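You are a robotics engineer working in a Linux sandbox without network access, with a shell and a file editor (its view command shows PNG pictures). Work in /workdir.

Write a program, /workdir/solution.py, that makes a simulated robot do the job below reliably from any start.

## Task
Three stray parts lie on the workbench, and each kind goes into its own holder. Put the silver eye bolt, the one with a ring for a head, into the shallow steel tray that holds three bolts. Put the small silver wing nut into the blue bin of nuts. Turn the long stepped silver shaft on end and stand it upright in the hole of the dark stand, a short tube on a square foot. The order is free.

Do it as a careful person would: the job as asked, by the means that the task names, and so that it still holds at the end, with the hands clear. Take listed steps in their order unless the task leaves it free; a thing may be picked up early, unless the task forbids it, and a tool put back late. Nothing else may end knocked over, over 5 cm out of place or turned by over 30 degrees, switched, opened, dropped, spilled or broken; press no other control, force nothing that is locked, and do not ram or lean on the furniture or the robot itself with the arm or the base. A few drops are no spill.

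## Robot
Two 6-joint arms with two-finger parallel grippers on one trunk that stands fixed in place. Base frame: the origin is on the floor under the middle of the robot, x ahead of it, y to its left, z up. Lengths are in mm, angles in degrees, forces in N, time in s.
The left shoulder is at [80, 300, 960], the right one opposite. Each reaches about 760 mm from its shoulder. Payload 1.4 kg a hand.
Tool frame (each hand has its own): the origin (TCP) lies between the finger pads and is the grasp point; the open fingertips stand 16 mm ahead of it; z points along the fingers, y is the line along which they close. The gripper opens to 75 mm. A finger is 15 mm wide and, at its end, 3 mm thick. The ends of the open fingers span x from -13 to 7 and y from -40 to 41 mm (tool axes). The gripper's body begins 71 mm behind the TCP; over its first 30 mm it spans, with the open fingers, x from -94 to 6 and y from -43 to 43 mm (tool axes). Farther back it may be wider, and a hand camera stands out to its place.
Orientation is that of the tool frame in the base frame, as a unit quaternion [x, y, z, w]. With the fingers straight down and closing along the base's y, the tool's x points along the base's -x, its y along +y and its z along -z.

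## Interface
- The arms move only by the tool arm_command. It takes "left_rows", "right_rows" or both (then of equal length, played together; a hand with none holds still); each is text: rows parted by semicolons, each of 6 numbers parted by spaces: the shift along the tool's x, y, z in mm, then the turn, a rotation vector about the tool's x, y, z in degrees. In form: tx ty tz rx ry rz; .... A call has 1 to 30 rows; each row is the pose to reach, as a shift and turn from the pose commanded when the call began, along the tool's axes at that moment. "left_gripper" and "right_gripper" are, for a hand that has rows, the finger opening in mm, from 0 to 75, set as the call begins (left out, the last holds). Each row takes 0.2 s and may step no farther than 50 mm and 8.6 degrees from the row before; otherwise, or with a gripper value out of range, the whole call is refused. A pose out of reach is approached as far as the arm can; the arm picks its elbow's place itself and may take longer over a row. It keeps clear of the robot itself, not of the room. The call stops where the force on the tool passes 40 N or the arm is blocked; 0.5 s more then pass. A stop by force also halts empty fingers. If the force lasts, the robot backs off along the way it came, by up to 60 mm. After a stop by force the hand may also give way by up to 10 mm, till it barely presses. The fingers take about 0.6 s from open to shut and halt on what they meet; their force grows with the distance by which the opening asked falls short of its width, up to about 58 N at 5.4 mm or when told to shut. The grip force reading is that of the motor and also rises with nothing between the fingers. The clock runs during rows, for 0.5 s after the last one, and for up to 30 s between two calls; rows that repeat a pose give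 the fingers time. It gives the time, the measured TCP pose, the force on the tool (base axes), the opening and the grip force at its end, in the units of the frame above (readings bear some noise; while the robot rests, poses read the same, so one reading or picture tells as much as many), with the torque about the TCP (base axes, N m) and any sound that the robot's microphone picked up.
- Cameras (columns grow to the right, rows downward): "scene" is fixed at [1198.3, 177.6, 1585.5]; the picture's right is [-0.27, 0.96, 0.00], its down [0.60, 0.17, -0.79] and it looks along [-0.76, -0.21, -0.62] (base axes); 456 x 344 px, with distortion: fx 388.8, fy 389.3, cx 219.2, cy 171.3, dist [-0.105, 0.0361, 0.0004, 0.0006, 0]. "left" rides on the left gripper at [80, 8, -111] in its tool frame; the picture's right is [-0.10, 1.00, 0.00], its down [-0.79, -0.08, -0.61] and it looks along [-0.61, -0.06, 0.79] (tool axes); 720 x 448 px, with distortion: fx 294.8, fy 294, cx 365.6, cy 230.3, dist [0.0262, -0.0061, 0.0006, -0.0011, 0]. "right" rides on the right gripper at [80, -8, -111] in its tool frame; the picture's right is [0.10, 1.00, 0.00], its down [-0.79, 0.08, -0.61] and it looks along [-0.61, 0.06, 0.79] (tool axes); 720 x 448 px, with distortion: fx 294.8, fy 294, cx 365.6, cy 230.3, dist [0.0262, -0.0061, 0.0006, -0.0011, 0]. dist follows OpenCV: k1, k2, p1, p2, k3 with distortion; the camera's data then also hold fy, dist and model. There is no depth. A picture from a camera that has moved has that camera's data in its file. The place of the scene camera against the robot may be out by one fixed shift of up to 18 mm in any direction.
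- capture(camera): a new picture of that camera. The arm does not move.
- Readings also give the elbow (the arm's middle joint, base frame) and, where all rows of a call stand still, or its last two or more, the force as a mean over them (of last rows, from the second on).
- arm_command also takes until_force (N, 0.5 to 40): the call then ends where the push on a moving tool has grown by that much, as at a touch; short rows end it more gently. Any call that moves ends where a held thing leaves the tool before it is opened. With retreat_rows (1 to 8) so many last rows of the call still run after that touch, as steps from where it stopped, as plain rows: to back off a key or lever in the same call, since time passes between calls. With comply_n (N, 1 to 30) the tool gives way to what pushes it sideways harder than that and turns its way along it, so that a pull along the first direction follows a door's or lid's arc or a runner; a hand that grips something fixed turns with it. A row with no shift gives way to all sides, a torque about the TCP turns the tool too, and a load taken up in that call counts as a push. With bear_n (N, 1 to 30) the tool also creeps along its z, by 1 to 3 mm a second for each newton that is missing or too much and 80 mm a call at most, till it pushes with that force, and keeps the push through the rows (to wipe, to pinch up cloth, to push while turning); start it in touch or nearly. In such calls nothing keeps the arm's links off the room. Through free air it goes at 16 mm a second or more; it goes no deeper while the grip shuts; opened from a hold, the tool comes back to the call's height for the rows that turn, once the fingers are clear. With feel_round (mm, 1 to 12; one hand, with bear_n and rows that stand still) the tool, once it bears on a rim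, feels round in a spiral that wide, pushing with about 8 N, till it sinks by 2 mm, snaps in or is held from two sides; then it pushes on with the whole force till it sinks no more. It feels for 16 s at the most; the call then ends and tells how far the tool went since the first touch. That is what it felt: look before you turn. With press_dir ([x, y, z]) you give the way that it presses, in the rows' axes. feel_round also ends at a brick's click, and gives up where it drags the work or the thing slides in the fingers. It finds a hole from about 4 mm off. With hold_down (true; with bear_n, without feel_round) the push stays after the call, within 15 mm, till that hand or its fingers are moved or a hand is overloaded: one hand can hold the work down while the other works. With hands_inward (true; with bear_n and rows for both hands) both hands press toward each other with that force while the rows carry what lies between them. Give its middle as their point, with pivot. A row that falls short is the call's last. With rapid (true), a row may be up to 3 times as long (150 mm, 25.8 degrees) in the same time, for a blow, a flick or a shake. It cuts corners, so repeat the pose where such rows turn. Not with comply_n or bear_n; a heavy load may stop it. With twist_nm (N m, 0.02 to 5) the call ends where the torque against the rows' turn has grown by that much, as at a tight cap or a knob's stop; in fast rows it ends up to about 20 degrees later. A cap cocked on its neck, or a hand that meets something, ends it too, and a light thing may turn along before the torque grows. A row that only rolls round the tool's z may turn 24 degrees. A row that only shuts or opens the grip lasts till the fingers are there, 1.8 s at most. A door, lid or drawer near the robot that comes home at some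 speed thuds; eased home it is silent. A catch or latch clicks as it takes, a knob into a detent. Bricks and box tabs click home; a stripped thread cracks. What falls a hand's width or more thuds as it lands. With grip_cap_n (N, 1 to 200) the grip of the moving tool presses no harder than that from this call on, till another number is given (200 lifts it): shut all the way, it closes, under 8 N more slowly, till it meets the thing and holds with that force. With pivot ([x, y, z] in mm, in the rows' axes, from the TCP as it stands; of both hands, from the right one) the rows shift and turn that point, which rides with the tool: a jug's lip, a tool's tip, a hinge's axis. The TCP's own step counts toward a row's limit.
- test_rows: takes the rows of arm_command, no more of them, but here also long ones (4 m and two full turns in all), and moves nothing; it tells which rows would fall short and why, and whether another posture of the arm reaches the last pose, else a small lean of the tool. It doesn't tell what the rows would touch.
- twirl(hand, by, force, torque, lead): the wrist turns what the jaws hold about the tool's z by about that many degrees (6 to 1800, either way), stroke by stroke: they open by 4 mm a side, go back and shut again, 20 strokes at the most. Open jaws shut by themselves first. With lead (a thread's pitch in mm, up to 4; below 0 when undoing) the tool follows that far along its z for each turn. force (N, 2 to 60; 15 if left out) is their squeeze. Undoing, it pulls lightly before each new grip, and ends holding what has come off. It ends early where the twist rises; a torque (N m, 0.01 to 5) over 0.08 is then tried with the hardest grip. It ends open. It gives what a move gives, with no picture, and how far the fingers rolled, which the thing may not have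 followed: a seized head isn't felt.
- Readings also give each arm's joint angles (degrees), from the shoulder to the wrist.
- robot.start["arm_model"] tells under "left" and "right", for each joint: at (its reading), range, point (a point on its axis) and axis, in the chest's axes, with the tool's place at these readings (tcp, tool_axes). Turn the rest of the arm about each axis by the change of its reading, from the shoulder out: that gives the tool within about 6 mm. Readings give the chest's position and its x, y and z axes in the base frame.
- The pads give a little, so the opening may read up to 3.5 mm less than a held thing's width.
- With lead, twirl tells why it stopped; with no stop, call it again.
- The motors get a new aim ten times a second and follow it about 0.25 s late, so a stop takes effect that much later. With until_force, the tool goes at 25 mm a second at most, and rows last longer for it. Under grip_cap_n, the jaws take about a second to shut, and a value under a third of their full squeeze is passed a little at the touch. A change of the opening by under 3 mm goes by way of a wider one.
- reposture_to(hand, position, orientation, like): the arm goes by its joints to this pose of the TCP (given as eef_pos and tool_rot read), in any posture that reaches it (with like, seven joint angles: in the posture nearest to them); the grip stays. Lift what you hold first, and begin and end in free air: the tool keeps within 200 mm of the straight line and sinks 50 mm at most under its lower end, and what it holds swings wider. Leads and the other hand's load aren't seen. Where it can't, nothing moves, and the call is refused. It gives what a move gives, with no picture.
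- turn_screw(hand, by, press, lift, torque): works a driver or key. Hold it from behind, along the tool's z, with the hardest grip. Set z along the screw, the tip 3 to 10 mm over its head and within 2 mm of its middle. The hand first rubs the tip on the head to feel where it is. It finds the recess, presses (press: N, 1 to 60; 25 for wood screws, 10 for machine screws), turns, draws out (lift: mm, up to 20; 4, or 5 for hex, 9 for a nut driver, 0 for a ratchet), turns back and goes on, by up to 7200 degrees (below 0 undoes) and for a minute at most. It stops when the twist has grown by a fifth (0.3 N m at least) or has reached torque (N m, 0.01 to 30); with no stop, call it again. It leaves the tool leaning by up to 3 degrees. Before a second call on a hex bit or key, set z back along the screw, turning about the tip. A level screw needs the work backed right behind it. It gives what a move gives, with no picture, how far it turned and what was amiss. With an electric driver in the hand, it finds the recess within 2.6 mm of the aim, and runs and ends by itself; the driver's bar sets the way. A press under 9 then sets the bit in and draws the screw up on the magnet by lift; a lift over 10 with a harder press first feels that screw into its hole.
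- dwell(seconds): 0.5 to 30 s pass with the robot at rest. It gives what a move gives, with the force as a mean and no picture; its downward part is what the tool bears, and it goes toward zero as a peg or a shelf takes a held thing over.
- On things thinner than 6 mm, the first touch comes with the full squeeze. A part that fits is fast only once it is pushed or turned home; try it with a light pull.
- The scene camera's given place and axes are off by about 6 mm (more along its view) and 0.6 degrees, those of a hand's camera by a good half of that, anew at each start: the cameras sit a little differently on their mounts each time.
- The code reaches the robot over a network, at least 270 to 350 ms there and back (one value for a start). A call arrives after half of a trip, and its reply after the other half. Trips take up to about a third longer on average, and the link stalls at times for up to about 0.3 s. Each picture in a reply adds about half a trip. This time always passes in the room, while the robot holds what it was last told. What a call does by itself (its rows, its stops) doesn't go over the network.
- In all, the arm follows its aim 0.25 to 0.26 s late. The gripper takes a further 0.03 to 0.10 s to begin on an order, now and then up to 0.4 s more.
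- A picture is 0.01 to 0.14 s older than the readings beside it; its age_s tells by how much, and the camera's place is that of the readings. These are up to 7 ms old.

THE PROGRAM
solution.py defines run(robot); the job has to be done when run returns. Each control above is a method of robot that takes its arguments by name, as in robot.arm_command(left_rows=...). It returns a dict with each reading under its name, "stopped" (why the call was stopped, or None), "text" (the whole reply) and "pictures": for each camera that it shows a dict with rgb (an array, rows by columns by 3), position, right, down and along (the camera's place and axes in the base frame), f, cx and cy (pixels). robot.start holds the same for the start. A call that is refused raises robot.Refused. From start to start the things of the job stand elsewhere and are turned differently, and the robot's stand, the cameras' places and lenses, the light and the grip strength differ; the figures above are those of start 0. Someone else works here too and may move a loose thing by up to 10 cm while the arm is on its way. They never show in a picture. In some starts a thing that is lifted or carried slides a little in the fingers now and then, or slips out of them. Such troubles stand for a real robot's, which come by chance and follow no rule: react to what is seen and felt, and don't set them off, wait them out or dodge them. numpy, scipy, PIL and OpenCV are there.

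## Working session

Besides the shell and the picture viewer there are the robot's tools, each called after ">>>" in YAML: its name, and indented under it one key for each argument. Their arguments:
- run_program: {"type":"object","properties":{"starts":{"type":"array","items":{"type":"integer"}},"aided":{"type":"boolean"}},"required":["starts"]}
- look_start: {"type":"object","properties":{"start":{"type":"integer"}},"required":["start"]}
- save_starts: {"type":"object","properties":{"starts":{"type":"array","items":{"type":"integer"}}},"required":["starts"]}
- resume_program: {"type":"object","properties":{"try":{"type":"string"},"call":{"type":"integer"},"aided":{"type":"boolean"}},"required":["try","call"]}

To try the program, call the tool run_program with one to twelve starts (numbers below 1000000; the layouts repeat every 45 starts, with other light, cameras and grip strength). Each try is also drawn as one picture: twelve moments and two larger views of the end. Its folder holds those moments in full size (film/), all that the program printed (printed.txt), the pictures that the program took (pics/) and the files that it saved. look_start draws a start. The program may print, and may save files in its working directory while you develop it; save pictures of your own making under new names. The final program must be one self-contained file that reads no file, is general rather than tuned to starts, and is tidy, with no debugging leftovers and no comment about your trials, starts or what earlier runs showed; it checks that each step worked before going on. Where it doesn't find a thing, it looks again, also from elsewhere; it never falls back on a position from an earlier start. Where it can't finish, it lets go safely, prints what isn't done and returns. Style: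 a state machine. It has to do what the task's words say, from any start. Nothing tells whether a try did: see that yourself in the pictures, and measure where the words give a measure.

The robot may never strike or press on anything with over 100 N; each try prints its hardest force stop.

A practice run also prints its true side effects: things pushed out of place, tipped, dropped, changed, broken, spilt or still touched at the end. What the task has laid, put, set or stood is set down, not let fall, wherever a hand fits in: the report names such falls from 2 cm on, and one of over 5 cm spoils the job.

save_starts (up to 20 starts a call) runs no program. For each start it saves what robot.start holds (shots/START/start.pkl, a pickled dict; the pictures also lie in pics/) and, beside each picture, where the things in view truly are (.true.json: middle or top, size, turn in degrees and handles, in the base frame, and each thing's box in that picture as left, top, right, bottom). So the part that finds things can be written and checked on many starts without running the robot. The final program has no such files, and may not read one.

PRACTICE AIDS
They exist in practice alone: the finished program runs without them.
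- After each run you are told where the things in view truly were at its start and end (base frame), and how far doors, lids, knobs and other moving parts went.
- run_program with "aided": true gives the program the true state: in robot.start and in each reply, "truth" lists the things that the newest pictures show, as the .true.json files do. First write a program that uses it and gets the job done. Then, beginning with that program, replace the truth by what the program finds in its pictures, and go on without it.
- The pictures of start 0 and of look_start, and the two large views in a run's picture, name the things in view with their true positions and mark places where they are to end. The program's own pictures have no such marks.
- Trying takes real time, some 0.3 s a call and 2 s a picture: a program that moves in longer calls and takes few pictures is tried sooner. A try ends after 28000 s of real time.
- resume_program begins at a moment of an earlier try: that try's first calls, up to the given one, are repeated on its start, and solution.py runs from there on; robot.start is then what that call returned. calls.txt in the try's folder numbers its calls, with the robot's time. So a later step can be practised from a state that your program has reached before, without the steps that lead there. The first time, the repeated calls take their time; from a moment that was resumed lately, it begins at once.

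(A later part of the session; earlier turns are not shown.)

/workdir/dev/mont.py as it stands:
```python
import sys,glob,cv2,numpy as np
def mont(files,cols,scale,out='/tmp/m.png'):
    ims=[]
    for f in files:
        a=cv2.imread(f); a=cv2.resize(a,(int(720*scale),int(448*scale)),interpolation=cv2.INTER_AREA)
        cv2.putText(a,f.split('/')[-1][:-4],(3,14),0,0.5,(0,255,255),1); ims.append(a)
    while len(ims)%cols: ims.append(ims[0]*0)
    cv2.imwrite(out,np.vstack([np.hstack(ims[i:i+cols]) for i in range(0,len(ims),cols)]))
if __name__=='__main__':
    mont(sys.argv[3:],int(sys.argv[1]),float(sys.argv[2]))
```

>>> run_program:
  starts: [0]
  aided: true

```text
start 0: the program ran to its end; ended at 169 s after 88 calls; force stops 0; side effects: layshaft is still touched; picture: runs/006_start0/film.png
truly, at the start (base frame, mm): eye bolt middle [588.0, 118.0, 864.0], turned -73.0 degrees; bolt tray middle [620.0, 250.0, 874.0], turned 0.0 degrees; wing nut middle [577.0, -14.0, 870.0], turned 73.0 degrees; parts bin middle [623.0, -147.0, 922.0], turned -101.0 degrees; layshaft middle [529.0, 230.0, 876.0], turned -94.0 degrees; shaft stand middle [726.0, 101.0, 884.0], turned -78.0 degrees; nut middle [558.0, -172.0, 868.0], turned -55.0 degrees; flange bolt middle [601.0, 223.0, 872.0], turned 0.0 degrees; flange bolt middle [611.0, 250.0, 872.0], turned 0.0 degrees; nut middle [583.0, -177.0, 868.0], turned 14.0 degrees; flange bolt middle [621.0, 277.0, 872.0], turned 0.0 degrees; nut middle [552.0, -138.0, 868.0], turned -78.0 degrees; nut middle [599.0, -147.0, 868.0], turned -9.0 degrees; nut middle [625.0, -187.0, 868.0], turned 83.0 degrees; nut middle [626.0, -153.0, 868.0], turned 60.0 degrees; synchro ring middle [785.0,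 330.0, 864.0], turned -90.0 degrees
truly, at the end (base frame, mm): eye bolt middle [588.0, 118.0, 864.0], turned -73.0 degrees; bolt tray middle [620.0, 250.0, 874.0], turned 0.0 degrees; wing nut middle [577.0, -14.0, 870.0], turned 73.0 degrees; parts bin middle [623.0, -147.0, 922.0], turned -101.0 degrees; layshaft middle [675.0, 116.0, 955.0], turned -79.0 degrees; shaft stand middle [726.0, 101.0, 884.0], turned -78.0 degrees; flange bolt middle [601.0, 228.0, 871.0], turned -4.0 degrees; flange bolt middle [611.0, 255.0, 871.0], turned -4.0 degrees; idler gear middle [790.0, 230.0, 874.0], turned -90.0 degrees; nut middle [597.0, -100.0, 868.0], turned -32.0 degrees; nut middle [572.0, -97.0, 868.0], turned -101.0 degrees; flange bolt middle [621.0, 282.0, 871.0], turned -4.0 degrees; nut middle [642.0, -107.0, 868.0], turned 37.0 degrees; nut middle [599.0, -147.0, 868.0], turned -9.0 degrees; nut middle [552.0, -138.0, 868.0], turned -78.0 degrees; nut middle [626.0, -153.0, 868.0], turned 60.0 degrees
truly, parts that move: right workbench drawer slides from 0 (shut) to 565 (open) mm: 0 at the start, 0 to 0 on the way, 0 at the end
```

```bash
cd /workdir; sed -n '32,$p' runs/006_start0/calls.log | cut -c1-210 | sed 's/  */ /g; s/cpu [0-9.]* //'; python3 dev/mont.py 4 0.5 $(ls runs/006_start0/pics/*.png | tail -n 16)
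```

```text
#16 arm_c l n 13 {} t 38.6 pos [478.1, 70.3, 958.0] F [-6.2, 4.2, -2.5] w 75.0 0.1
 err [-2.3 1.3 -0.3 -0.3 0.6 -0.2] q [-28.7 40.3 41. 79.6 0.2 -0.4] cmd-q [ -2.5 10. -12.6 8.9 -5.2 1.2]
#17 arm_c l n 3 {} t 40.1 pos [494.9, 68.4, 900.8] F [-4.8, 2.2, -1.5] w 75.0 0.0
 err [-5.2 -0.8 1. 0.6 0.3 0.1] q [-28.3 53.1 30.9 83.1 -1. -1.1] cmd-q [ 6.3 16.9 -22.7 6.1 -0.3 -0.8]
#18 arm_c l n 2 {} t 41.3 pos [504.5, 68.7, 900.5] F [0.9, -1.2, 1.4] w 75.0 0.1
 err [ 4.4 -0.5 0.9 -0.5 -0.6 0.2] q [-27.6 54.2 29. 82.6 -0.4 -0.6] cmd-q [ 4. 12.4 -13. 1.3 3.6 5.7]
#19 arm_c l n 2 {} t 42.5 pos [497.2, 71.0, 895.2] F [1.4, -1.1, -1.8] w 75.0 0.0
 err [-2.8 1.8 -4.6 0.5 0.7 -0.3] q [-27.8 53.7 31.1 82.6 -0.6 -0.3] cmd-q [ 0.1 1.3 -16.5 10.3 -1.3 2.6]
#20 arm_c l n 2 {} t 43.8 pos [501.2, 68.6, 901.5] F [-1.5, 1.0, 0.0] w 75.0 0.1
 err [ 1.1 -0.6 1.9 -0.1 -0.2 0.1] q [-27.8 54. 29.2 83.1 -0.5 -0.7] cmd-q [ 0.5 3.7 -17.3 7.1 0.7 -3. ]
#21 capture left cpu 0.0
look True [-1. 0.1 -1.4 0.3 -0.1 0.2]
#22 arm_c l n 1 {'left_gripper': 30.0} t 47.5 pos [501.4, 68.1, 901.8] F [-0.3, 0.0, -0.3] w 29.9 0.1
#23 arm_c l n 2 {} t 48.7 pos [501.7, 69.2, 889.4] F [-1.3, 1.1, 0.6] w 29.9 0.0
 err [ 1.8 -0.5 3.8 -0.3 -0.4 -0.3] q [-27.7 56.8 26.6 84.6 -0.3 -0.2] cmd-q [ 3.7 9.3 -4.3 1.3 3.3 3.3]
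#24 arm_c l n 2 {} t 49.9 pos [499.0, 69.7, 881.4] F [-3.7, 1.7, 0.1] w 29.9 0.1
 err [-0.9 0.1 -4.3 0.2 0.2 0.1] q [-27.8 56.7 28.5 83.5 -0.5 -0.7] cmd-q [ 1.2 9.6 -7.5 2.2 -0.9 -1.4]
#25 arm_c l n 10 {'until_force': 5} t 51.3 pos [498.5, 70.5, 880.0] F [2.8, -1.8, -0.2] w 29.9 0.2 stopped in row 2 (left hand): the force on the tool changed by as much as was asked; the commanded pose
 err [-1.4 0.9 24.2 0.3 0.3 0.3] q [-27.8 56.6 29.1 83.2 -0.6 -0.7] cmd-q [0. 0. 0. 0. 0. 0.]
tips [496.7 46. 861.9 512.1 75. 862. ]
#26 arm_c l n 1 {'left_gripper': 30.0} t 52.3 pos [497.9, 70.4, 879.3] F [-2.4, 2.5, -0.7] w 29.9 0.0
tips [496. 46. 861.2 511.5 74.8 861.3]
#27 arm_c l n 2 {} t 53.5 pos [497.1, 71.0, 880.0] F [-3.7, 2.7, -1.3] w 29.9 0.1
 err [-0.8 0.6 -1.4 0.1 0.3 -0. ] q [-27.8 56.8 28.8 83.8 -0.4 -0.6] cmd-q [-0.1 1.6 -6.2 2.4 -1.2 -1.1]
tips [495.2 46.6 861.9 510.6 75.5 861.9]
#28 arm_c l n 2 {} t 54.8 pos [496.8, 71.2, 881.3] F [0.6, -0.1, 0.9] w 29.9 0.1
 err [-0.3 0.2 -0.7 0.1 -0. 0.1] q [-27.8 56.7 28.6 84. -0.6 -0.8] cmd-q [ 0.2 6. -10.4 4.8 0. 0.2]
tips [494.9 46.8 863.2 510.3 75.7 863.2]
#29 arm_c l n 4 {'left_gripper': 75.0} t 56.4 pos [484.3, 67.4, 960.0] F [5.6, -2.5, 1.6] w 74.9 0.0
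 err [ 4.3 -2.3 0.5 -0.3 -0.4 -0.1] q [-28.8 41.5 38.7 79.9 -0.2 -0.4] cmd-q [ -2.4 -15.7 14.3 -4.5 1.2 2.8]
#30 arm_c l n 4 {} t 58.0 pos [534.2, 60.2, 957.0] F [5.5, -3.1, 1.4] w 74.9 0.1
 err [-1.8 0.9 0. 0.4 0.3 0.3] q [-27. 36.6 51.9 56.5 -0.8 -0.7] cmd-q [ 2.7 -15.1 15.5 -11.1 0.1 0.2]
#31 arm_c l n 3 {} t 59.4 pos [554.0, 61.1, 901.9] F [-7.3, 2.2, -1.8] w 74.9 0.1
 err [-1.6 1.7 3.5 -0.2 0. -0.3] q [-25.8 48. 43. 59.4 0.1 -0.2] cmd-q [ 0.9 4.9 0.5 -4.9 1.5 2.1]
#32 arm_c l n 2 {} t 60.7 pos [557.9, 56.8, 899.9] F [-9.3, 4.7, -1.2] w 74.9 0.0
 err [ 2.2 -2.6 1.4 -0.5 -0.1 0. ] q [-26. 49.4 41. 59.7 -0.1 -0.8] cmd-q [ -2.7 -1.2 13.5 -12.6 -6.6 -2. ]
#33 arm_c l n 2 {} t 61.9 pos [554.0, 60.8, 891.2] F [6.9, -2.1, -0.6] w 74.9 0.0
 err [-1.7 1.4 -7.4 0.5 0.4 0. ] q [-26. 48.9 43.6 58.5 -0.6 -0.4] cmd-q [ -0.1 -14.2 8.3 -7.3 -3.7 3.6]
#34 arm_c l n 2 {} t 63.1 pos [555.9, 60.3, 901.7] F [7.9, -4.1, 0.3] w 74.9 0.0
 err [ 0.2 0.9 3.2 -0.1 -0.1 0. ] q [-25.9 48.5 42.1 59.7 -0.3 -0.4] cmd-q [ 0.6 -11.8 2.9 -4.1 1. -1.9]
#35 capture left cpu 0.0
look True [-0.3 -0.5 0.4 0.1 -0. -0. ]
#36 arm_c l n 1 {'left_gripper': 30.0} t 66.9 pos [556.1, 59.8, 905.0] F [2.2, -0.7, 0.3] w 29.9 0.0
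#37 arm_c l n 2 {} t 68.1 pos [555.8, 59.2, 886.1] F [-0.8, 0.8, 1.3] w 29.9 0.0
 err [-0.1 -0.3 3.5 0. -0.6 0.2] q [-26.1 50.8 41. 60. -0.8 -0.7] cmd-q [-1.9 11.8 -5.9 2.6 -1.2 -1.9]
#38 arm_c l n 2 {} t 69.3 pos [556.0, 60.1, 879.8] F [-6.3, 1.7, 0.0] w 29.9 0.1
 err [ 0.2 0.6 -2.9 0.2 0.2 -0. ] q [-25.9 52. 40. 60.7 -0.3 -0.4] cmd-q [ 1.5 7.6 -4. 1.6 4.2 3.5]
#39 arm_c l n 11 {'until_force': 5} t 70.6 pos [555.9, 61.0, 880.5] F [-9.1, 4.4, -1.3] w 29.9 0.0 stopped in row 2 (left hand): the force on the tool changed by as much as was asked; the commanded pose
 err [ 0.2 1.5 27.7 0.4 0.7 -0. ] q [-25.8 52.5 38.8 61.9 -0.3 -0.3] cmd-q [0. 0. 0. 0. 0. 0.]
tips [557.5 34.6 866.2 572.1 63.9 866.2]
#40 arm_c l n 1 {'left_gripper': 30.0} t 71.6 pos [555.9, 60.8, 880.6] F [-5.3, 2.4, -1.5] w 29.9 0.2
tips [557.5 34.4 866.3 572.2 63.7 866.4]
#41 arm_c l n 2 {} t 72.8 pos [556.3, 61.0, 883.9] F [-6.5, 3.6, -1.6] w 29.9 0.2
 err [ 0.4 0.2 1.3 0. 0.1 -0. ] q [-25.8 52.6 37.9 62.8 -0.3 -0.3] cmd-q [-0.2 -2.5 1.4 -0.8 -0.1 -0.2]
tips [557.9 34.6 869.6 572.6 63.9 869.6]
#42 arm_c l n 2 {} t 74.0 pos [556.5, 60.7, 886.7] F [-6.3, 2.8, -1.7] w 29.9 0.0
 err [ 0.2 -0.3 0.8 -0. -0.1 0. ] q [-25.8 52.6 37.3 63.2 -0.3 -0.3] cmd-q [ 0.1 -2.6 2.1 -1. 0.3 0. ]
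tips [558.1 34.3 872.4 572.8 63.5 872.5]
#43 arm_c l n 4 {'left_gripper': 75.0} t 75.6 pos [537.0, 61.0, 952.2] F [5.0, -1.2, 1.2] w 74.9 0.1
 err [ 0.8 1.8 -4.4 -0.5 0.1 0. ] q [-26.5 36.5 53.3 54.5 0.3 -0.5] cmd-q [-5.8 -5.1 -3.6 5. -4.4 -3.4]
#44 arm_c l n 4 {} t 77.2 pos [624.3, 29.9, 953.1] F [-6.3, 2.5, -0.5] w 74.9 0.0
 err [-4. 0.9 -2.2 -0. 0.8 -0.1] q [-25.5 46.4 45. 36.5 0. -0.7] cmd-q [ -2. 12.9 -22.9 3.6 -11.7 -1.1]
#45 arm_c l n 3 {} t 78.6 pos [646.8, 26.9, 902.2] F [-4.4, 1.5, 0.6] w 74.9 0.1
 err [-1.1 -2.4 5.6 0.1 -0.7 -0.5] q [-25.1 60. 28.8 44. -0.4 -0.1] cmd-q [ 1. 20.9 -28.9 14. -10.4 1. ]
#46 arm_c l n 2 {} t 79.9 pos [648.3, 27.9, 893.7] F [2.0, -1.3, 1.6] w 74.9 0.0
 err [ 0.4 -1.4 -3.1 0.1 0.4 0.1] q [-24.9 61.9 26.6 45.2 -0.4 -0.7] cmd-q [ 2.1 10. -12.9 4.7 -3.9 -3.6]
#47 arm_c l n 2 {} t 81.2 pos [647.1, 30.5, 888.7] F [6.1, -2.9, -0.4] w 74.9 0.0
 err [-0.7 1.2 -8.1 0.2 0.4 0.1] q [-24.7 60.9 29.6 43.3 -0.3 -0.5] cmd-q [ 1.5 -3.1 -18.7 8.3 -3.4 2.6]
#48 arm_c l n 2 {} t 82.4 pos [649.1, 28.4, 901.9] F [1.5, -1.3, -0.1] w 74.9 0.0
 err [ 1.2 -0.9 5.2 -0.1 -0.2 -0. ] q [-24.8 61.2 26.4 45.5 -0.3 -0.5] cmd-q [-0.8 -7.2 -8.4 3.2 -3.3 0. ]
#49 capture left cpu 0.0
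look True [-0.2 -0.6 1.4 0.2 -0. 0. ]
#50 arm_c l n 1 {'left_gripper': 30.0} t 85.9 pos [649.0, 28.6, 902.2] F [-4.0, 2.2, -1.1] w 29.6 0.0
#51 arm_c l n 2 {} t 87.1 pos [648.2, 28.2, 886.1] F [-5.6, 1.4, 1.0] w 29.6 0.0
 err [ 0.3 -0.9 6.1 -0.1 -0.8 -0.3] q [-24.8 63.2 25.2 46.2 -0.2 -0.2] cmd-q [ 0.3 15. -18.1 10. -3.4 0.1]
#52 arm_c l n 2 {} t 88.3 pos [647.5, 29.8, 876.7] F [-4.4, 1.7, 0.6] w 29.6 0.0
 err [-0.3 0.7 -3.4 -0.2 0.2 0.3] q [-24.7 64.1 25.2 46.2 -0.3 -0.9] cmd-q [ 1.7 15.9 -26.8 16.4 -5.7 -2.9]
#53 arm_c l n 10 {'until_force': 5} t 89.7 pos [646.8, 29.4, 873.6] F [-0.9, -0.2, -0.6] w 29.6 0.1 stopped in row 2 (left hand): the force on the tool changed by as much as was asked; the commanded pos
 err [-1. 0.3 23.4 -0.1 0.6 0.2] q [-24.7 64.5 24.9 46.4 -0.2 -0.9] cmd-q [0. 0. 0. 0. 0. 0.]
tips [650.6 1.4 864.3 664.6 31. 864.2]
#54 arm_c l n 1 {'left_gripper': 30.0} t 90.7 pos [646.8, 29.4, 873.6] F [-0.4, 0.2, -0.4] w 29.6 0.0
tips [650.6 1.4 864.3 664.6 31. 864.2]
#55 arm_c l n 2 {} t 91.9 pos [647.4, 29.2, 875.9] F [-5.8, 2.1, -1.4] w 29.6 0.0
 err [ 0.6 -0.2 0.3 0. 0. 0. ] q [-24.7 64.8 23.7 47.3 -0.2 -0.9] cmd-q [-0.1 -3.2 3.3 -0.5 -0. -0.1]
tips [651.2 1.2 866.6 665.2 30.8 866.4]
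#56 arm_c l n 2 {} t 93.1 pos [647.7, 29.0, 877.4] F [-5.2, 1.8, -1.2] w 29.6 0.0
 err [ 0.3 -0.2 -0.5 -0. -0.1 -0. ] q [-24.8 64.7 23.6 47.4 -0.2 -0.9] cmd-q [ 0.1 -1.1 -0.5 3.7 0.2 -0.3]
tips [651.5 0.9 868.1 665.5 30.6 868. ]
#57 arm_c l n 4 {'left_gripper': 75.0} t 94.9 pos [625.0, 30.0, 946.0] F [-1.4, 1.3, -1.9] w 75.0 0.0
 err [-3.4 1.3 -8.5 0.8 1. 0. ] q [-25.6 47.3 44.7 36.7 -0.5 -0.4] cmd-q [ -0.9 -10. -0.6 -6.7 0.2 1.7]
#58 arm_c l n 19 {} t 99.5 pos [499.8, 178.8, 956.2] F [2.3, -0.1, 0.3] w 75.0 0.0
 err [ 1.7 2. 2.1 -0.3 -0.7 0.4] q [-10.6 35.3 50.2 88.7 -1.7 -98. ] cmd-q [-0.4 -4.3 -6.6 8. -2. -4. ]
#59 capture left cpu 0.0
look True [-1.3 0.2 -0.1 0.1 -0.1 -0. ]
#60 arm_c l n 3 {'left_gripper': 55.0} t 103.3 pos [517.4, 175.9, 919.1] F [-7.7, 0.2, -1.4] w 55.2 0.0
 err [-0.6 -1.1 3.5 -0.1 -0.6 -0.3] q [-10. 51.2 31.1 99.8 -0.3 -96.9] cmd-q [ 1.1 17.9 -25.5 14.8 3.6 1.6]
#61 capture left cpu 0.0
look True [-0.5 -0.1 0.1 0.1 -0.2 0.1]
#62 arm_c l n 6 {} t 108.0 pos [521.3, 176.1, 881.7] F [0.1, -0.8, 0.6] w 55.2 0.1
 err [ 3.3 -0.9 3.2 -0.3 -0.4 0.1] q [ -9.8 51.9 38.4 92.1 0. -97.1] cmd-q [ 0.8 13.2 -2.3 1.6 1.6 -1.6]
#63 arm_c l n 2 {} t 109.2 pos [519.3, 177.2, 878.0] F [5.0, -0.5, 1.2] w 55.2 0.0
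 err [ 1.3 0.2 -0.6 0.2 -0.1 -0.2] q [ -9.9 51.8 39.3 91.6 -0.4 -96.9] cmd-q [-0.6 -2.7 3.8 -0.1 -1.4 1.3]
#64 arm_c l n 1 {'left_gripper': 0.0} t 110.9 pos [522.5, 176.0, 878.2] F [3.3, -0.6, 0.5] w 31.5 58.5
#65 arm_c l n 7 {} t 113.1 pos [514.9, 175.0, 877.5] F [8.0, -0.5, 1.1] w 31.5 58.4
 err [14.3 -1. 0.1 -0.4 -2.7 0.2] q [-10.2 45.7 50.3 82.9 -0.5 -97.3] cmd-q [-4.1 -7. 10.4 35.3 -0.8 -5.8]
#66 capture left cpu 0.0
look True [ 2.1 1.8 0.6 0. -0.4 0.4]
#67 arm_c l n 1 {'left_gripper': 48.0} t 116.7 pos [507.5, 176.2, 877.4] F [5.7, -0.1, -0.2] w 47.6 0.6
#68 capture left cpu 0.0
look True [ 1.2 1.4 -0.1 0.1 -0.1 0.3]
#69 dwell r n 1 {'seconds': 3} t 122.7 pos [398.7, -297.8, 1084.4] F [-0.2, -0.4, -0.3] w 75.0 0.1
#70 capture left cpu 0.0
look True [ 0.6 0.9 0. 0.1 -0.1 0.2]
#71 arm_c l n 10 {} t 128.1 pos [489.1, 236.6, 876.3] F [5.0, -2.2, -1.0] w 47.6 0.5
 err [-10.2 -5.6 -2.7 -1.4 1.8 0. ] q [ -2.1 43.4 55. 86.2 1.3 -89.2] cmd-q [ 2.4 -0.3 -10.5 21.5 -10. 3.4]
#72 arm_c l n 2 {} t 129.3 pos [499.6, 245.8, 880.6] F [-10.5, -1.1, -1.4] w 47.5 0.0
 err [ 0.4 3.6 1.9 0.8 -0.1 0.2] q [ -1.7 43.9 52.8 86.1 -1. -89.1] cmd-q [ 0.7 13.5 -16.1 11. -7.5 4.2]
#73 capture left cpu 0.0
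look True [-0.3 -0.6 -0.2 -0.2 0. 0.1]
#74 arm_c l n 1 {'left_gripper': 0.0} t 133.0 pos [499.9, 246.7, 880.2] F [3.1, 0.5, 2.5] w 31.8 58.5
#75 capture left cpu 0.0
look True [-0.5 -0.3 0.2 -0. 0.1 0.1]
#76 arm_c l n 8 {} t 138.0 pos [482.3, 253.1, 902.4] F [-7.0, 0.9, -11.8] w 31.8 57.8
 err [ -7.4 6.5 -28.5 2.1 3.6 0.1] q [ -1.7 43.4 48.6 94.9 -3.1 -88.8] cmd-q [ -2.7 -27.4 -30.9 20.1 14.3 -0.9]
#77 capture left cpu 0.0
look True [-0. 0.1 -0.6 0.1 -0.1 0. ]
#78 arm_c l n 10 {} t 143.2 pos [493.8, 206.7, 1011.1] F [6.3, 0.3, -5.7] w 31.8 57.8
 err [-20.6 2.1 -12.6 1.8 5.8 -0.5] q [ -6.5 14.9 72.2 61.7 2.6 -55.5] cmd-q [ -0.4 -29.9 -17.6 -50.2 28.3 -6.1]
#79 capture left cpu 0.0
look True [ 0.1 1.3 -0.8 0.2 0.4 0.1]
#80 arm_c l n 16 {} t 150.7 pos [680.1, 117.3, 953.8] F [-0.6, -0.2, -1.1] w 31.4 58.3 stops so far: 1 stopped in row 16 (left hand): the arm was blocked; the commanded pose is now the measured one
 err [-20.2 1. -77.8 3. 14.6 -1.8] q [-15.8 41.5 69.7 -4.1 1.9 -1.5] cmd-q [0. 0. 0. 0. 0. 0.]
#81 capture left cpu 0.0
look False [0. 0. 0. 0. 0. 0.]
#82 arm_c r n 8 {} t 153.7 pos [482.5, -87.0, 1088.8] F [-3.1, -1.5, -2.8] w 75.0 0.1 stops so far: 1
 err [ 2.4 6.3 2. 0.7 -0.1 0.5] q [24.1 23.2 43.6 74.6 -2.6 19.3] cmd-q [ 0.7 -2. 16. -10.9 5.4 1.3]
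#83 capture right cpu 0.0
look True [-0.1 -2.2 0.3 -0.1 -0. -0.2]
#84 arm_c r n 8 {} t 158.9 pos [559.9, -94.9, 1085.4] F [-3.3, -0.5, -0.3] w 75.0 0.1 stops so far: 1
 err [ 0.1 -2. -3.9 -0.1 0.2 -0.4] q [17.1 25.6 49.8 56.7 -4.1 57.4] cmd-q [-1.9 0.4 12.8 -4.4 2.9 -0.4]
#85 capture right cpu 0.0
look True [-0.2 1.9 0.5 -0.1 -0. 0.3]
#86 arm_c r n 6 {} t 164.1 pos [598.7, -93.6, 1069.9] F [-2.6, 0.3, 0.8] w 75.0 0.1 stops so far: 1
 err [-0.9 0.2 -0.7 -0.2 0.4 0. ] q [15.2 28.3 54.4 47.5 -4.9 87. ] cmd-q [ -2.6 -0.8 16.2 -10.7 1.9 -0.1]
#87 capture right cpu 0.0
look True [ 0.6 1.9 1.5 -0. -0.1 0. ]
#88 capture scene cpu 3.4
```

View /tmp/m.png

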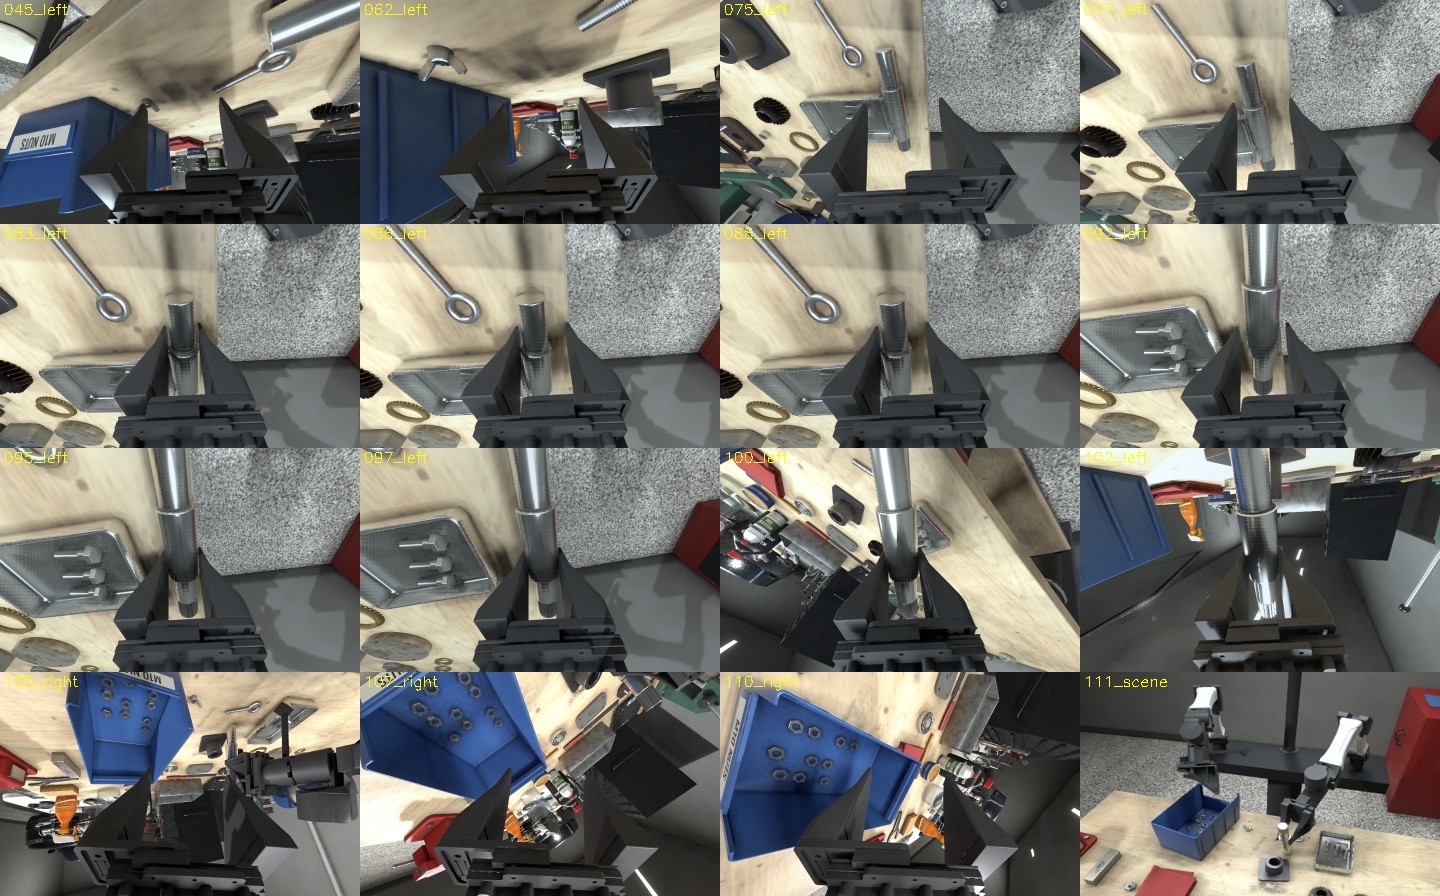

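```bash
cd /workdir; cat build.py; ls -la . src dev runs; cat src/00_head.py src/10_geometry.py src/20_arm.py
```

```text
import glob,sys
text='\n\n'.join(open(f).read().strip('\n')+'\n' for f in sorted(glob.glob('/workdir/src/*.py')))
open('/workdir/dev/core.py','w').write(text)
if 'final' in sys.argv: open('/workdir/solution.py','w').write(text)
.:
total 52
drwxr-xr-x  8 agent agent 4096 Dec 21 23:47 .
drwxr-xr-x 22 root  root  4096 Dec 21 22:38 ..
-rw-r--r--  1 agent agent  228 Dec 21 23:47 build.py
drwxr-xr-x  3 agent agent 4096 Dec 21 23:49 dev
drwxr-xr-x  2 agent agent 4096 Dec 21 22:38 pics
drwxr-xr-x  9 agent agent 4096 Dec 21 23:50 runs
drwxr-xr-x 42 agent agent 4096 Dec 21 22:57 shots
-rw-r--r--  1 agent agent 2739 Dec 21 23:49 solution.py
drwxr-xr-x  2 agent agent 4096 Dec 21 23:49 src
drwxr-xr-x  3 agent agent 4096 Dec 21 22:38 start0
-rw-r--r--  1 agent agent  449 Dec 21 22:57 view1.py
-rw-r--r--  1 agent agent  771 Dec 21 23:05 view2.py

dev:
total 68
drwxr-xr-x 3 agent agent  4096 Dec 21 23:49 .
drwxr-xr-x 8 agent agent  4096 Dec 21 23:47 ..
drwxr-xr-x 2 agent agent  4096 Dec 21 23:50 __pycache__
-rw-r--r-- 1 agent agent  2030 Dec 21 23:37 ba.py
-rw-r--r-- 1 agent agent 22948 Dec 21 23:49 core.py
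-rw-r--r-- 1 agent agent  2945 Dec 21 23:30 ex.py
-rw-r--r-- 1 agent agent  2858 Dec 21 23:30 kin.py
-rw-r--r-- 1 agent agent   618 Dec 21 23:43 meas.py
-rw-r--r-- 1 agent agent   518 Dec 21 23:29 mont.py
-rw-r--r-- 1 agent agent  1356 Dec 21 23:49 proxy.py
-rw-r--r-- 1 agent agent  3954 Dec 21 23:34 reg.py
-rw-r--r-- 1 agent agent  1590 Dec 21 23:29 vis.py

runs:
total 36
drwxr-xr-x 9 agent agent 4096 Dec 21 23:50 .
drwxr-xr-x 8 agent agent 4096 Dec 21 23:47 ..
drwxr-xr-x 4 agent agent 4096 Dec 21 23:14 003_start0
drwxr-xr-x 4 agent agent 4096 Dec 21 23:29 004_start0
drwxr-xr-x 4 agent agent 4096 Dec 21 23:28 004_start4
drwxr-xr-x 4 agent agent 4096 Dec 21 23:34 005_start0
drwxr-xr-x 4 agent agent 4096 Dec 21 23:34 005_start13
drwxr-xr-x 4 agent agent 4096 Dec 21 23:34 005_start4
drwxr-xr-x 4 agent agent 4096 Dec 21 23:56 006_start0

src:
total 40
drwxr-xr-x 2 agent agent  4096 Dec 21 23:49 .
drwxr-xr-x 8 agent agent  4096 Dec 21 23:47 ..
-rw-r--r-- 1 agent agent   741 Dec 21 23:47 00_head.py
-rw-r--r-- 1 agent agent  2581 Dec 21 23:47 10_geometry.py
-rw-r--r-- 1 agent agent  4487 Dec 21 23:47 20_arm.py
-rw-r--r-- 1 agent agent 11857 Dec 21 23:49 30_views.py
-rw-r--r-- 1 agent agent  3274 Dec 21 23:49 60_motion.py
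"""Puts an eye bolt into its tray, a wing nut into its bin and a shaft into its stand.

Every picture is registered on the grain of the bench top. That gives the true place of its
camera and, picture by picture, calibrates the arms. Things are found by fitting their shapes to
the pictures, moves are planned against those shapes, and a state machine (class Job) leads each
part from the search to the final check. Lengths are in mm and angles in degrees.
"""
import copy
import itertools
from dataclasses import dataclass

import cv2
import numpy as np
from scipy.optimize import least_squares
from scipy.spatial.transform import Rotation

BENCH = 860.0
AREA = (440, 900, -480, 480)
UP = np.array([0.0, 0.0, 1.0])
SIDES = ("left", "right")
# ---------------------------------------------------------------- geometry

def turn(axis, degrees):
    """Rotation matrices about coordinate axis 0, 1 or 2."""
    angle = np.radians(np.asarray(degrees, float))
    matrix = np.zeros(angle.shape + (3, 3))
    i, j = (axis + 1) % 3, (axis + 2) % 3
    matrix[..., axis, axis] = 1
    matrix[..., i, i] = matrix[..., j, j] = np.cos(angle)
    matrix[..., j, i] = np.sin(angle)
    matrix[..., i, j] = -np.sin(angle)
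    return matrix


def spin(vector):
    return Rotation.from_rotvec(vector, degrees=True).as_matrix()


def spin_of(matrix):
    return Rotation.from_matrix(matrix).as_rotvec(degrees=True)


def length(vectors):
    return np.linalg.norm(vectors, axis=-1)


def table(*columns):
    """All combinations of the given values, one array for each column."""
    return [grid.ravel().astype(float) for grid in np.meshgrid(*columns, indexing="ij")]


def blur(image, sigma):
    return cv2.GaussianBlur(image, (0, 0), sigma)


class Frame:
    """One rigid placement, or an array of them."""

    def __init__(self, origin=(0, 0, 0), axes=np.eye(3)):
        origin, axes = np.asarray(origin, float), np.asarray(axes, float)
        shape = np.broadcast_shapes(origin.shape[:-1], axes.shape[:-2])
        self.origin = np.broadcast_to(origin, shape + (3,))
        self.axes = np.broadcast_to(axes, shape + (3, 3))

    def __matmul__(self, other):
        return Frame(self.origin + (self.axes @ other.origin[..., None])[..., 0], self.axes @ other.axes)

    def __getitem__(self, index):
        return Frame(self.origin[index], self.axes[index])

    def inverse(self):
        axes = np.swapaxes(self.axes, -1, -2)
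        return Frame(-(axes @ self.origin[..., None])[..., 0], axes)

    def place(self, points):
        return self.origin[..., None, :] + points @ np.swapaxes(self.axes, -1, -2)

    def shifted(self, shift):
        return Frame(self.origin + shift, self.axes)

    def nudged(self, change):
        """Shifted by change[:3] and turned about its own origin by change[3:], in base axes."""
        return Frame(self.origin + change[..., :3], spin(change[..., 3:]) @ self.axes)

    def change_to(self, other):
        turned = spin_of(other.axes @ np.swapaxes(self.axes, -1, -2))
        return np.concatenate([other.origin - self.origin, turned], -1)

    @property
    def yaw(self):
        return np.degrees(np.arctan2(self.axes[..., 1, 0], self.axes[..., 0, 0]))


def on_bench(x, y, yaw, height=0.0):
    return Frame(np.stack(np.broadcast_arrays(x, y, BENCH + height), -1), turn(2, yaw))
# ---------------------------------------------------------------- arm model

class Arm:
    """Kinematics of one arm and the errors between its readings and its true pose.

    Joint vectors hold azimuth, shoulder, elbow, wrist pitch, wrist side and roll. The errors are
    six joint offsets, three sags under gravity, a shift of the base and the camera's seat.
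    """

    USUAL = np.r_[np.zeros(6), 0.7, 0.3, 0.25, np.zeros(9)]
    SPREAD = np.r_[0.4, 0.5, 0.5, 2, 2, 2, 0.25, 0.2, 0.15, 2, 2, 2, 3.5, 3.5, 3.5, 0.3, 0.3, 0.3]

    def __init__(self, start, side):
        model = start["arm_model"][side]
        chest = np.array(start["chest position"])
        point = np.array(model["point"]) + chest
        tool = Frame(model["tcp"] + chest, spin(spin_of(np.array(model["tool_axes"]).T)))
        roll_axis = np.array(model["axis"][6])
        wrist = point[6] + roll_axis * ((point[5] - point[6]) @ roll_axis)
        self.side = side
        self.base = np.array([point[0, 0], point[0, 1], point[1, 2]])
        self.offset = length(point[1] - self.base)
        self.links = length([point[3] - point[1], point[4] - point[3], wrist - point[4]])
        self.hand = tool.axes.T @ (tool.origin - wrist)
        used = [0, 1, 3, 4, 5, 6]
        self.limits = np.array(model["range"])[used]
        self.limits[1:5] += (self.joints(tool) - np.array(model["at"])[used])[1:5, None]
        self.limits[2, 0] = 0
        self.camera = self.read(start).inverse() @ camera_frame(start["pictures"][side])
        self.errors = self.USUAL.copy()
        self.fingertips = None

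    def read(self, reply):
        return Frame(reply[self.side + "_eef_pos"], Rotation.from_quat(reply[self.side + "_tool_rot"]).as_matrix())

    def chain(self, q):
        """Elbow, pitch joint and wrist as points, and the axes of the wrist's first link."""
        lean = np.cumsum(q[..., 1:4], -1)
        out = self.offset + np.cumsum(np.sin(np.radians(lean)) * self.links, -1)
        up = np.cumsum(np.cos(np.radians(lean)) * self.links, -1)
        azimuth = np.radians(q[..., :1])
        points = self.base + np.stack([out * np.cos(azimuth), out * np.sin(azimuth), up], -1)
        return points, turn(2, q[..., 0]) @ turn(1, lean[..., 2])

    def tool(self, q):
        points, axes = self.chain(q)
        return Frame(points[..., 2, :], axes @ turn(0, q[..., 4]) @ turn(2, q[..., 5])) @ Frame(self.hand)

    def joints(self, tool):
        """Inverse of tool(); out of reach, the elbow comes out negative."""
        wrist = tool.origin - tool.axes @ self.hand - self.base
        azimuth = np.arctan2(wrist[..., 1], wrist[..., 0])
        local = turn(2, -np.degrees(azimuth)) @ tool.axes
        lean = np.arctan2(local[..., 0, 2], local[..., 2, 2]) % (2 * np.pi)
        side = -np.arcsin(np.clip(local[..., 1, 2], -1, 1))
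        roll = np.arctan2(local[..., 1, 0], local[..., 1, 1])
        upper, fore, last = self.links
        out = length(wrist[..., :2]) - self.offset - last * np.sin(lean)
        up = wrist[..., 2] - last * np.cos(lean)
        cosine = (out ** 2 + up ** 2 - upper ** 2 - fore ** 2) / (2 * upper * fore)
        elbow = np.arccos(np.clip(cosine, -1, 1)) - np.sqrt(2 * np.maximum(cosine - 1, 0))
        shoulder = np.arctan2(out, up) - np.arctan2(fore * np.sin(elbow), upper + fore * np.cos(elbow))
        return np.degrees(np.stack([azimuth, shoulder, elbow, lean - shoulder - elbow, side, roll], -1))

    @staticmethod
    def bend(q, errors):
        lever = np.sin(np.radians(np.cumsum(q[..., 1:4], -1)))
        moment = lever @ np.array([[0.6, 0, 0], [0.5, 1, 0], [0.15, 0.3, 1]])
        bend = np.zeros(np.shape(q)) + errors[:6]
        bend[..., 1:4] += moment * errors[6:9]
        return bend

    def true_tool(self, q, errors=None):
        errors = self.errors if errors is None else errors
        return self.tool(q + self.bend(q, errors)).shifted(errors[9:12])

    def true_joints(self, tool):
        """The joint readings at which the tool truly has that pose."""
        q = self.joints(tool.shifted(-self.errors[9:12]))
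        return q - self.bend(q, self.errors)

    def seat(self, errors=None):
        return self.camera.nudged((self.errors if errors is None else errors)[12:])

    def slack(self, q):
        """Degrees to the nearest joint limit; the elbow counts a third, as it gives little reach."""
        room = np.minimum(q - self.limits[:, 0], self.limits[:, 1] - q)
        room[..., 2] /= 3
        return room.min(-1)
```

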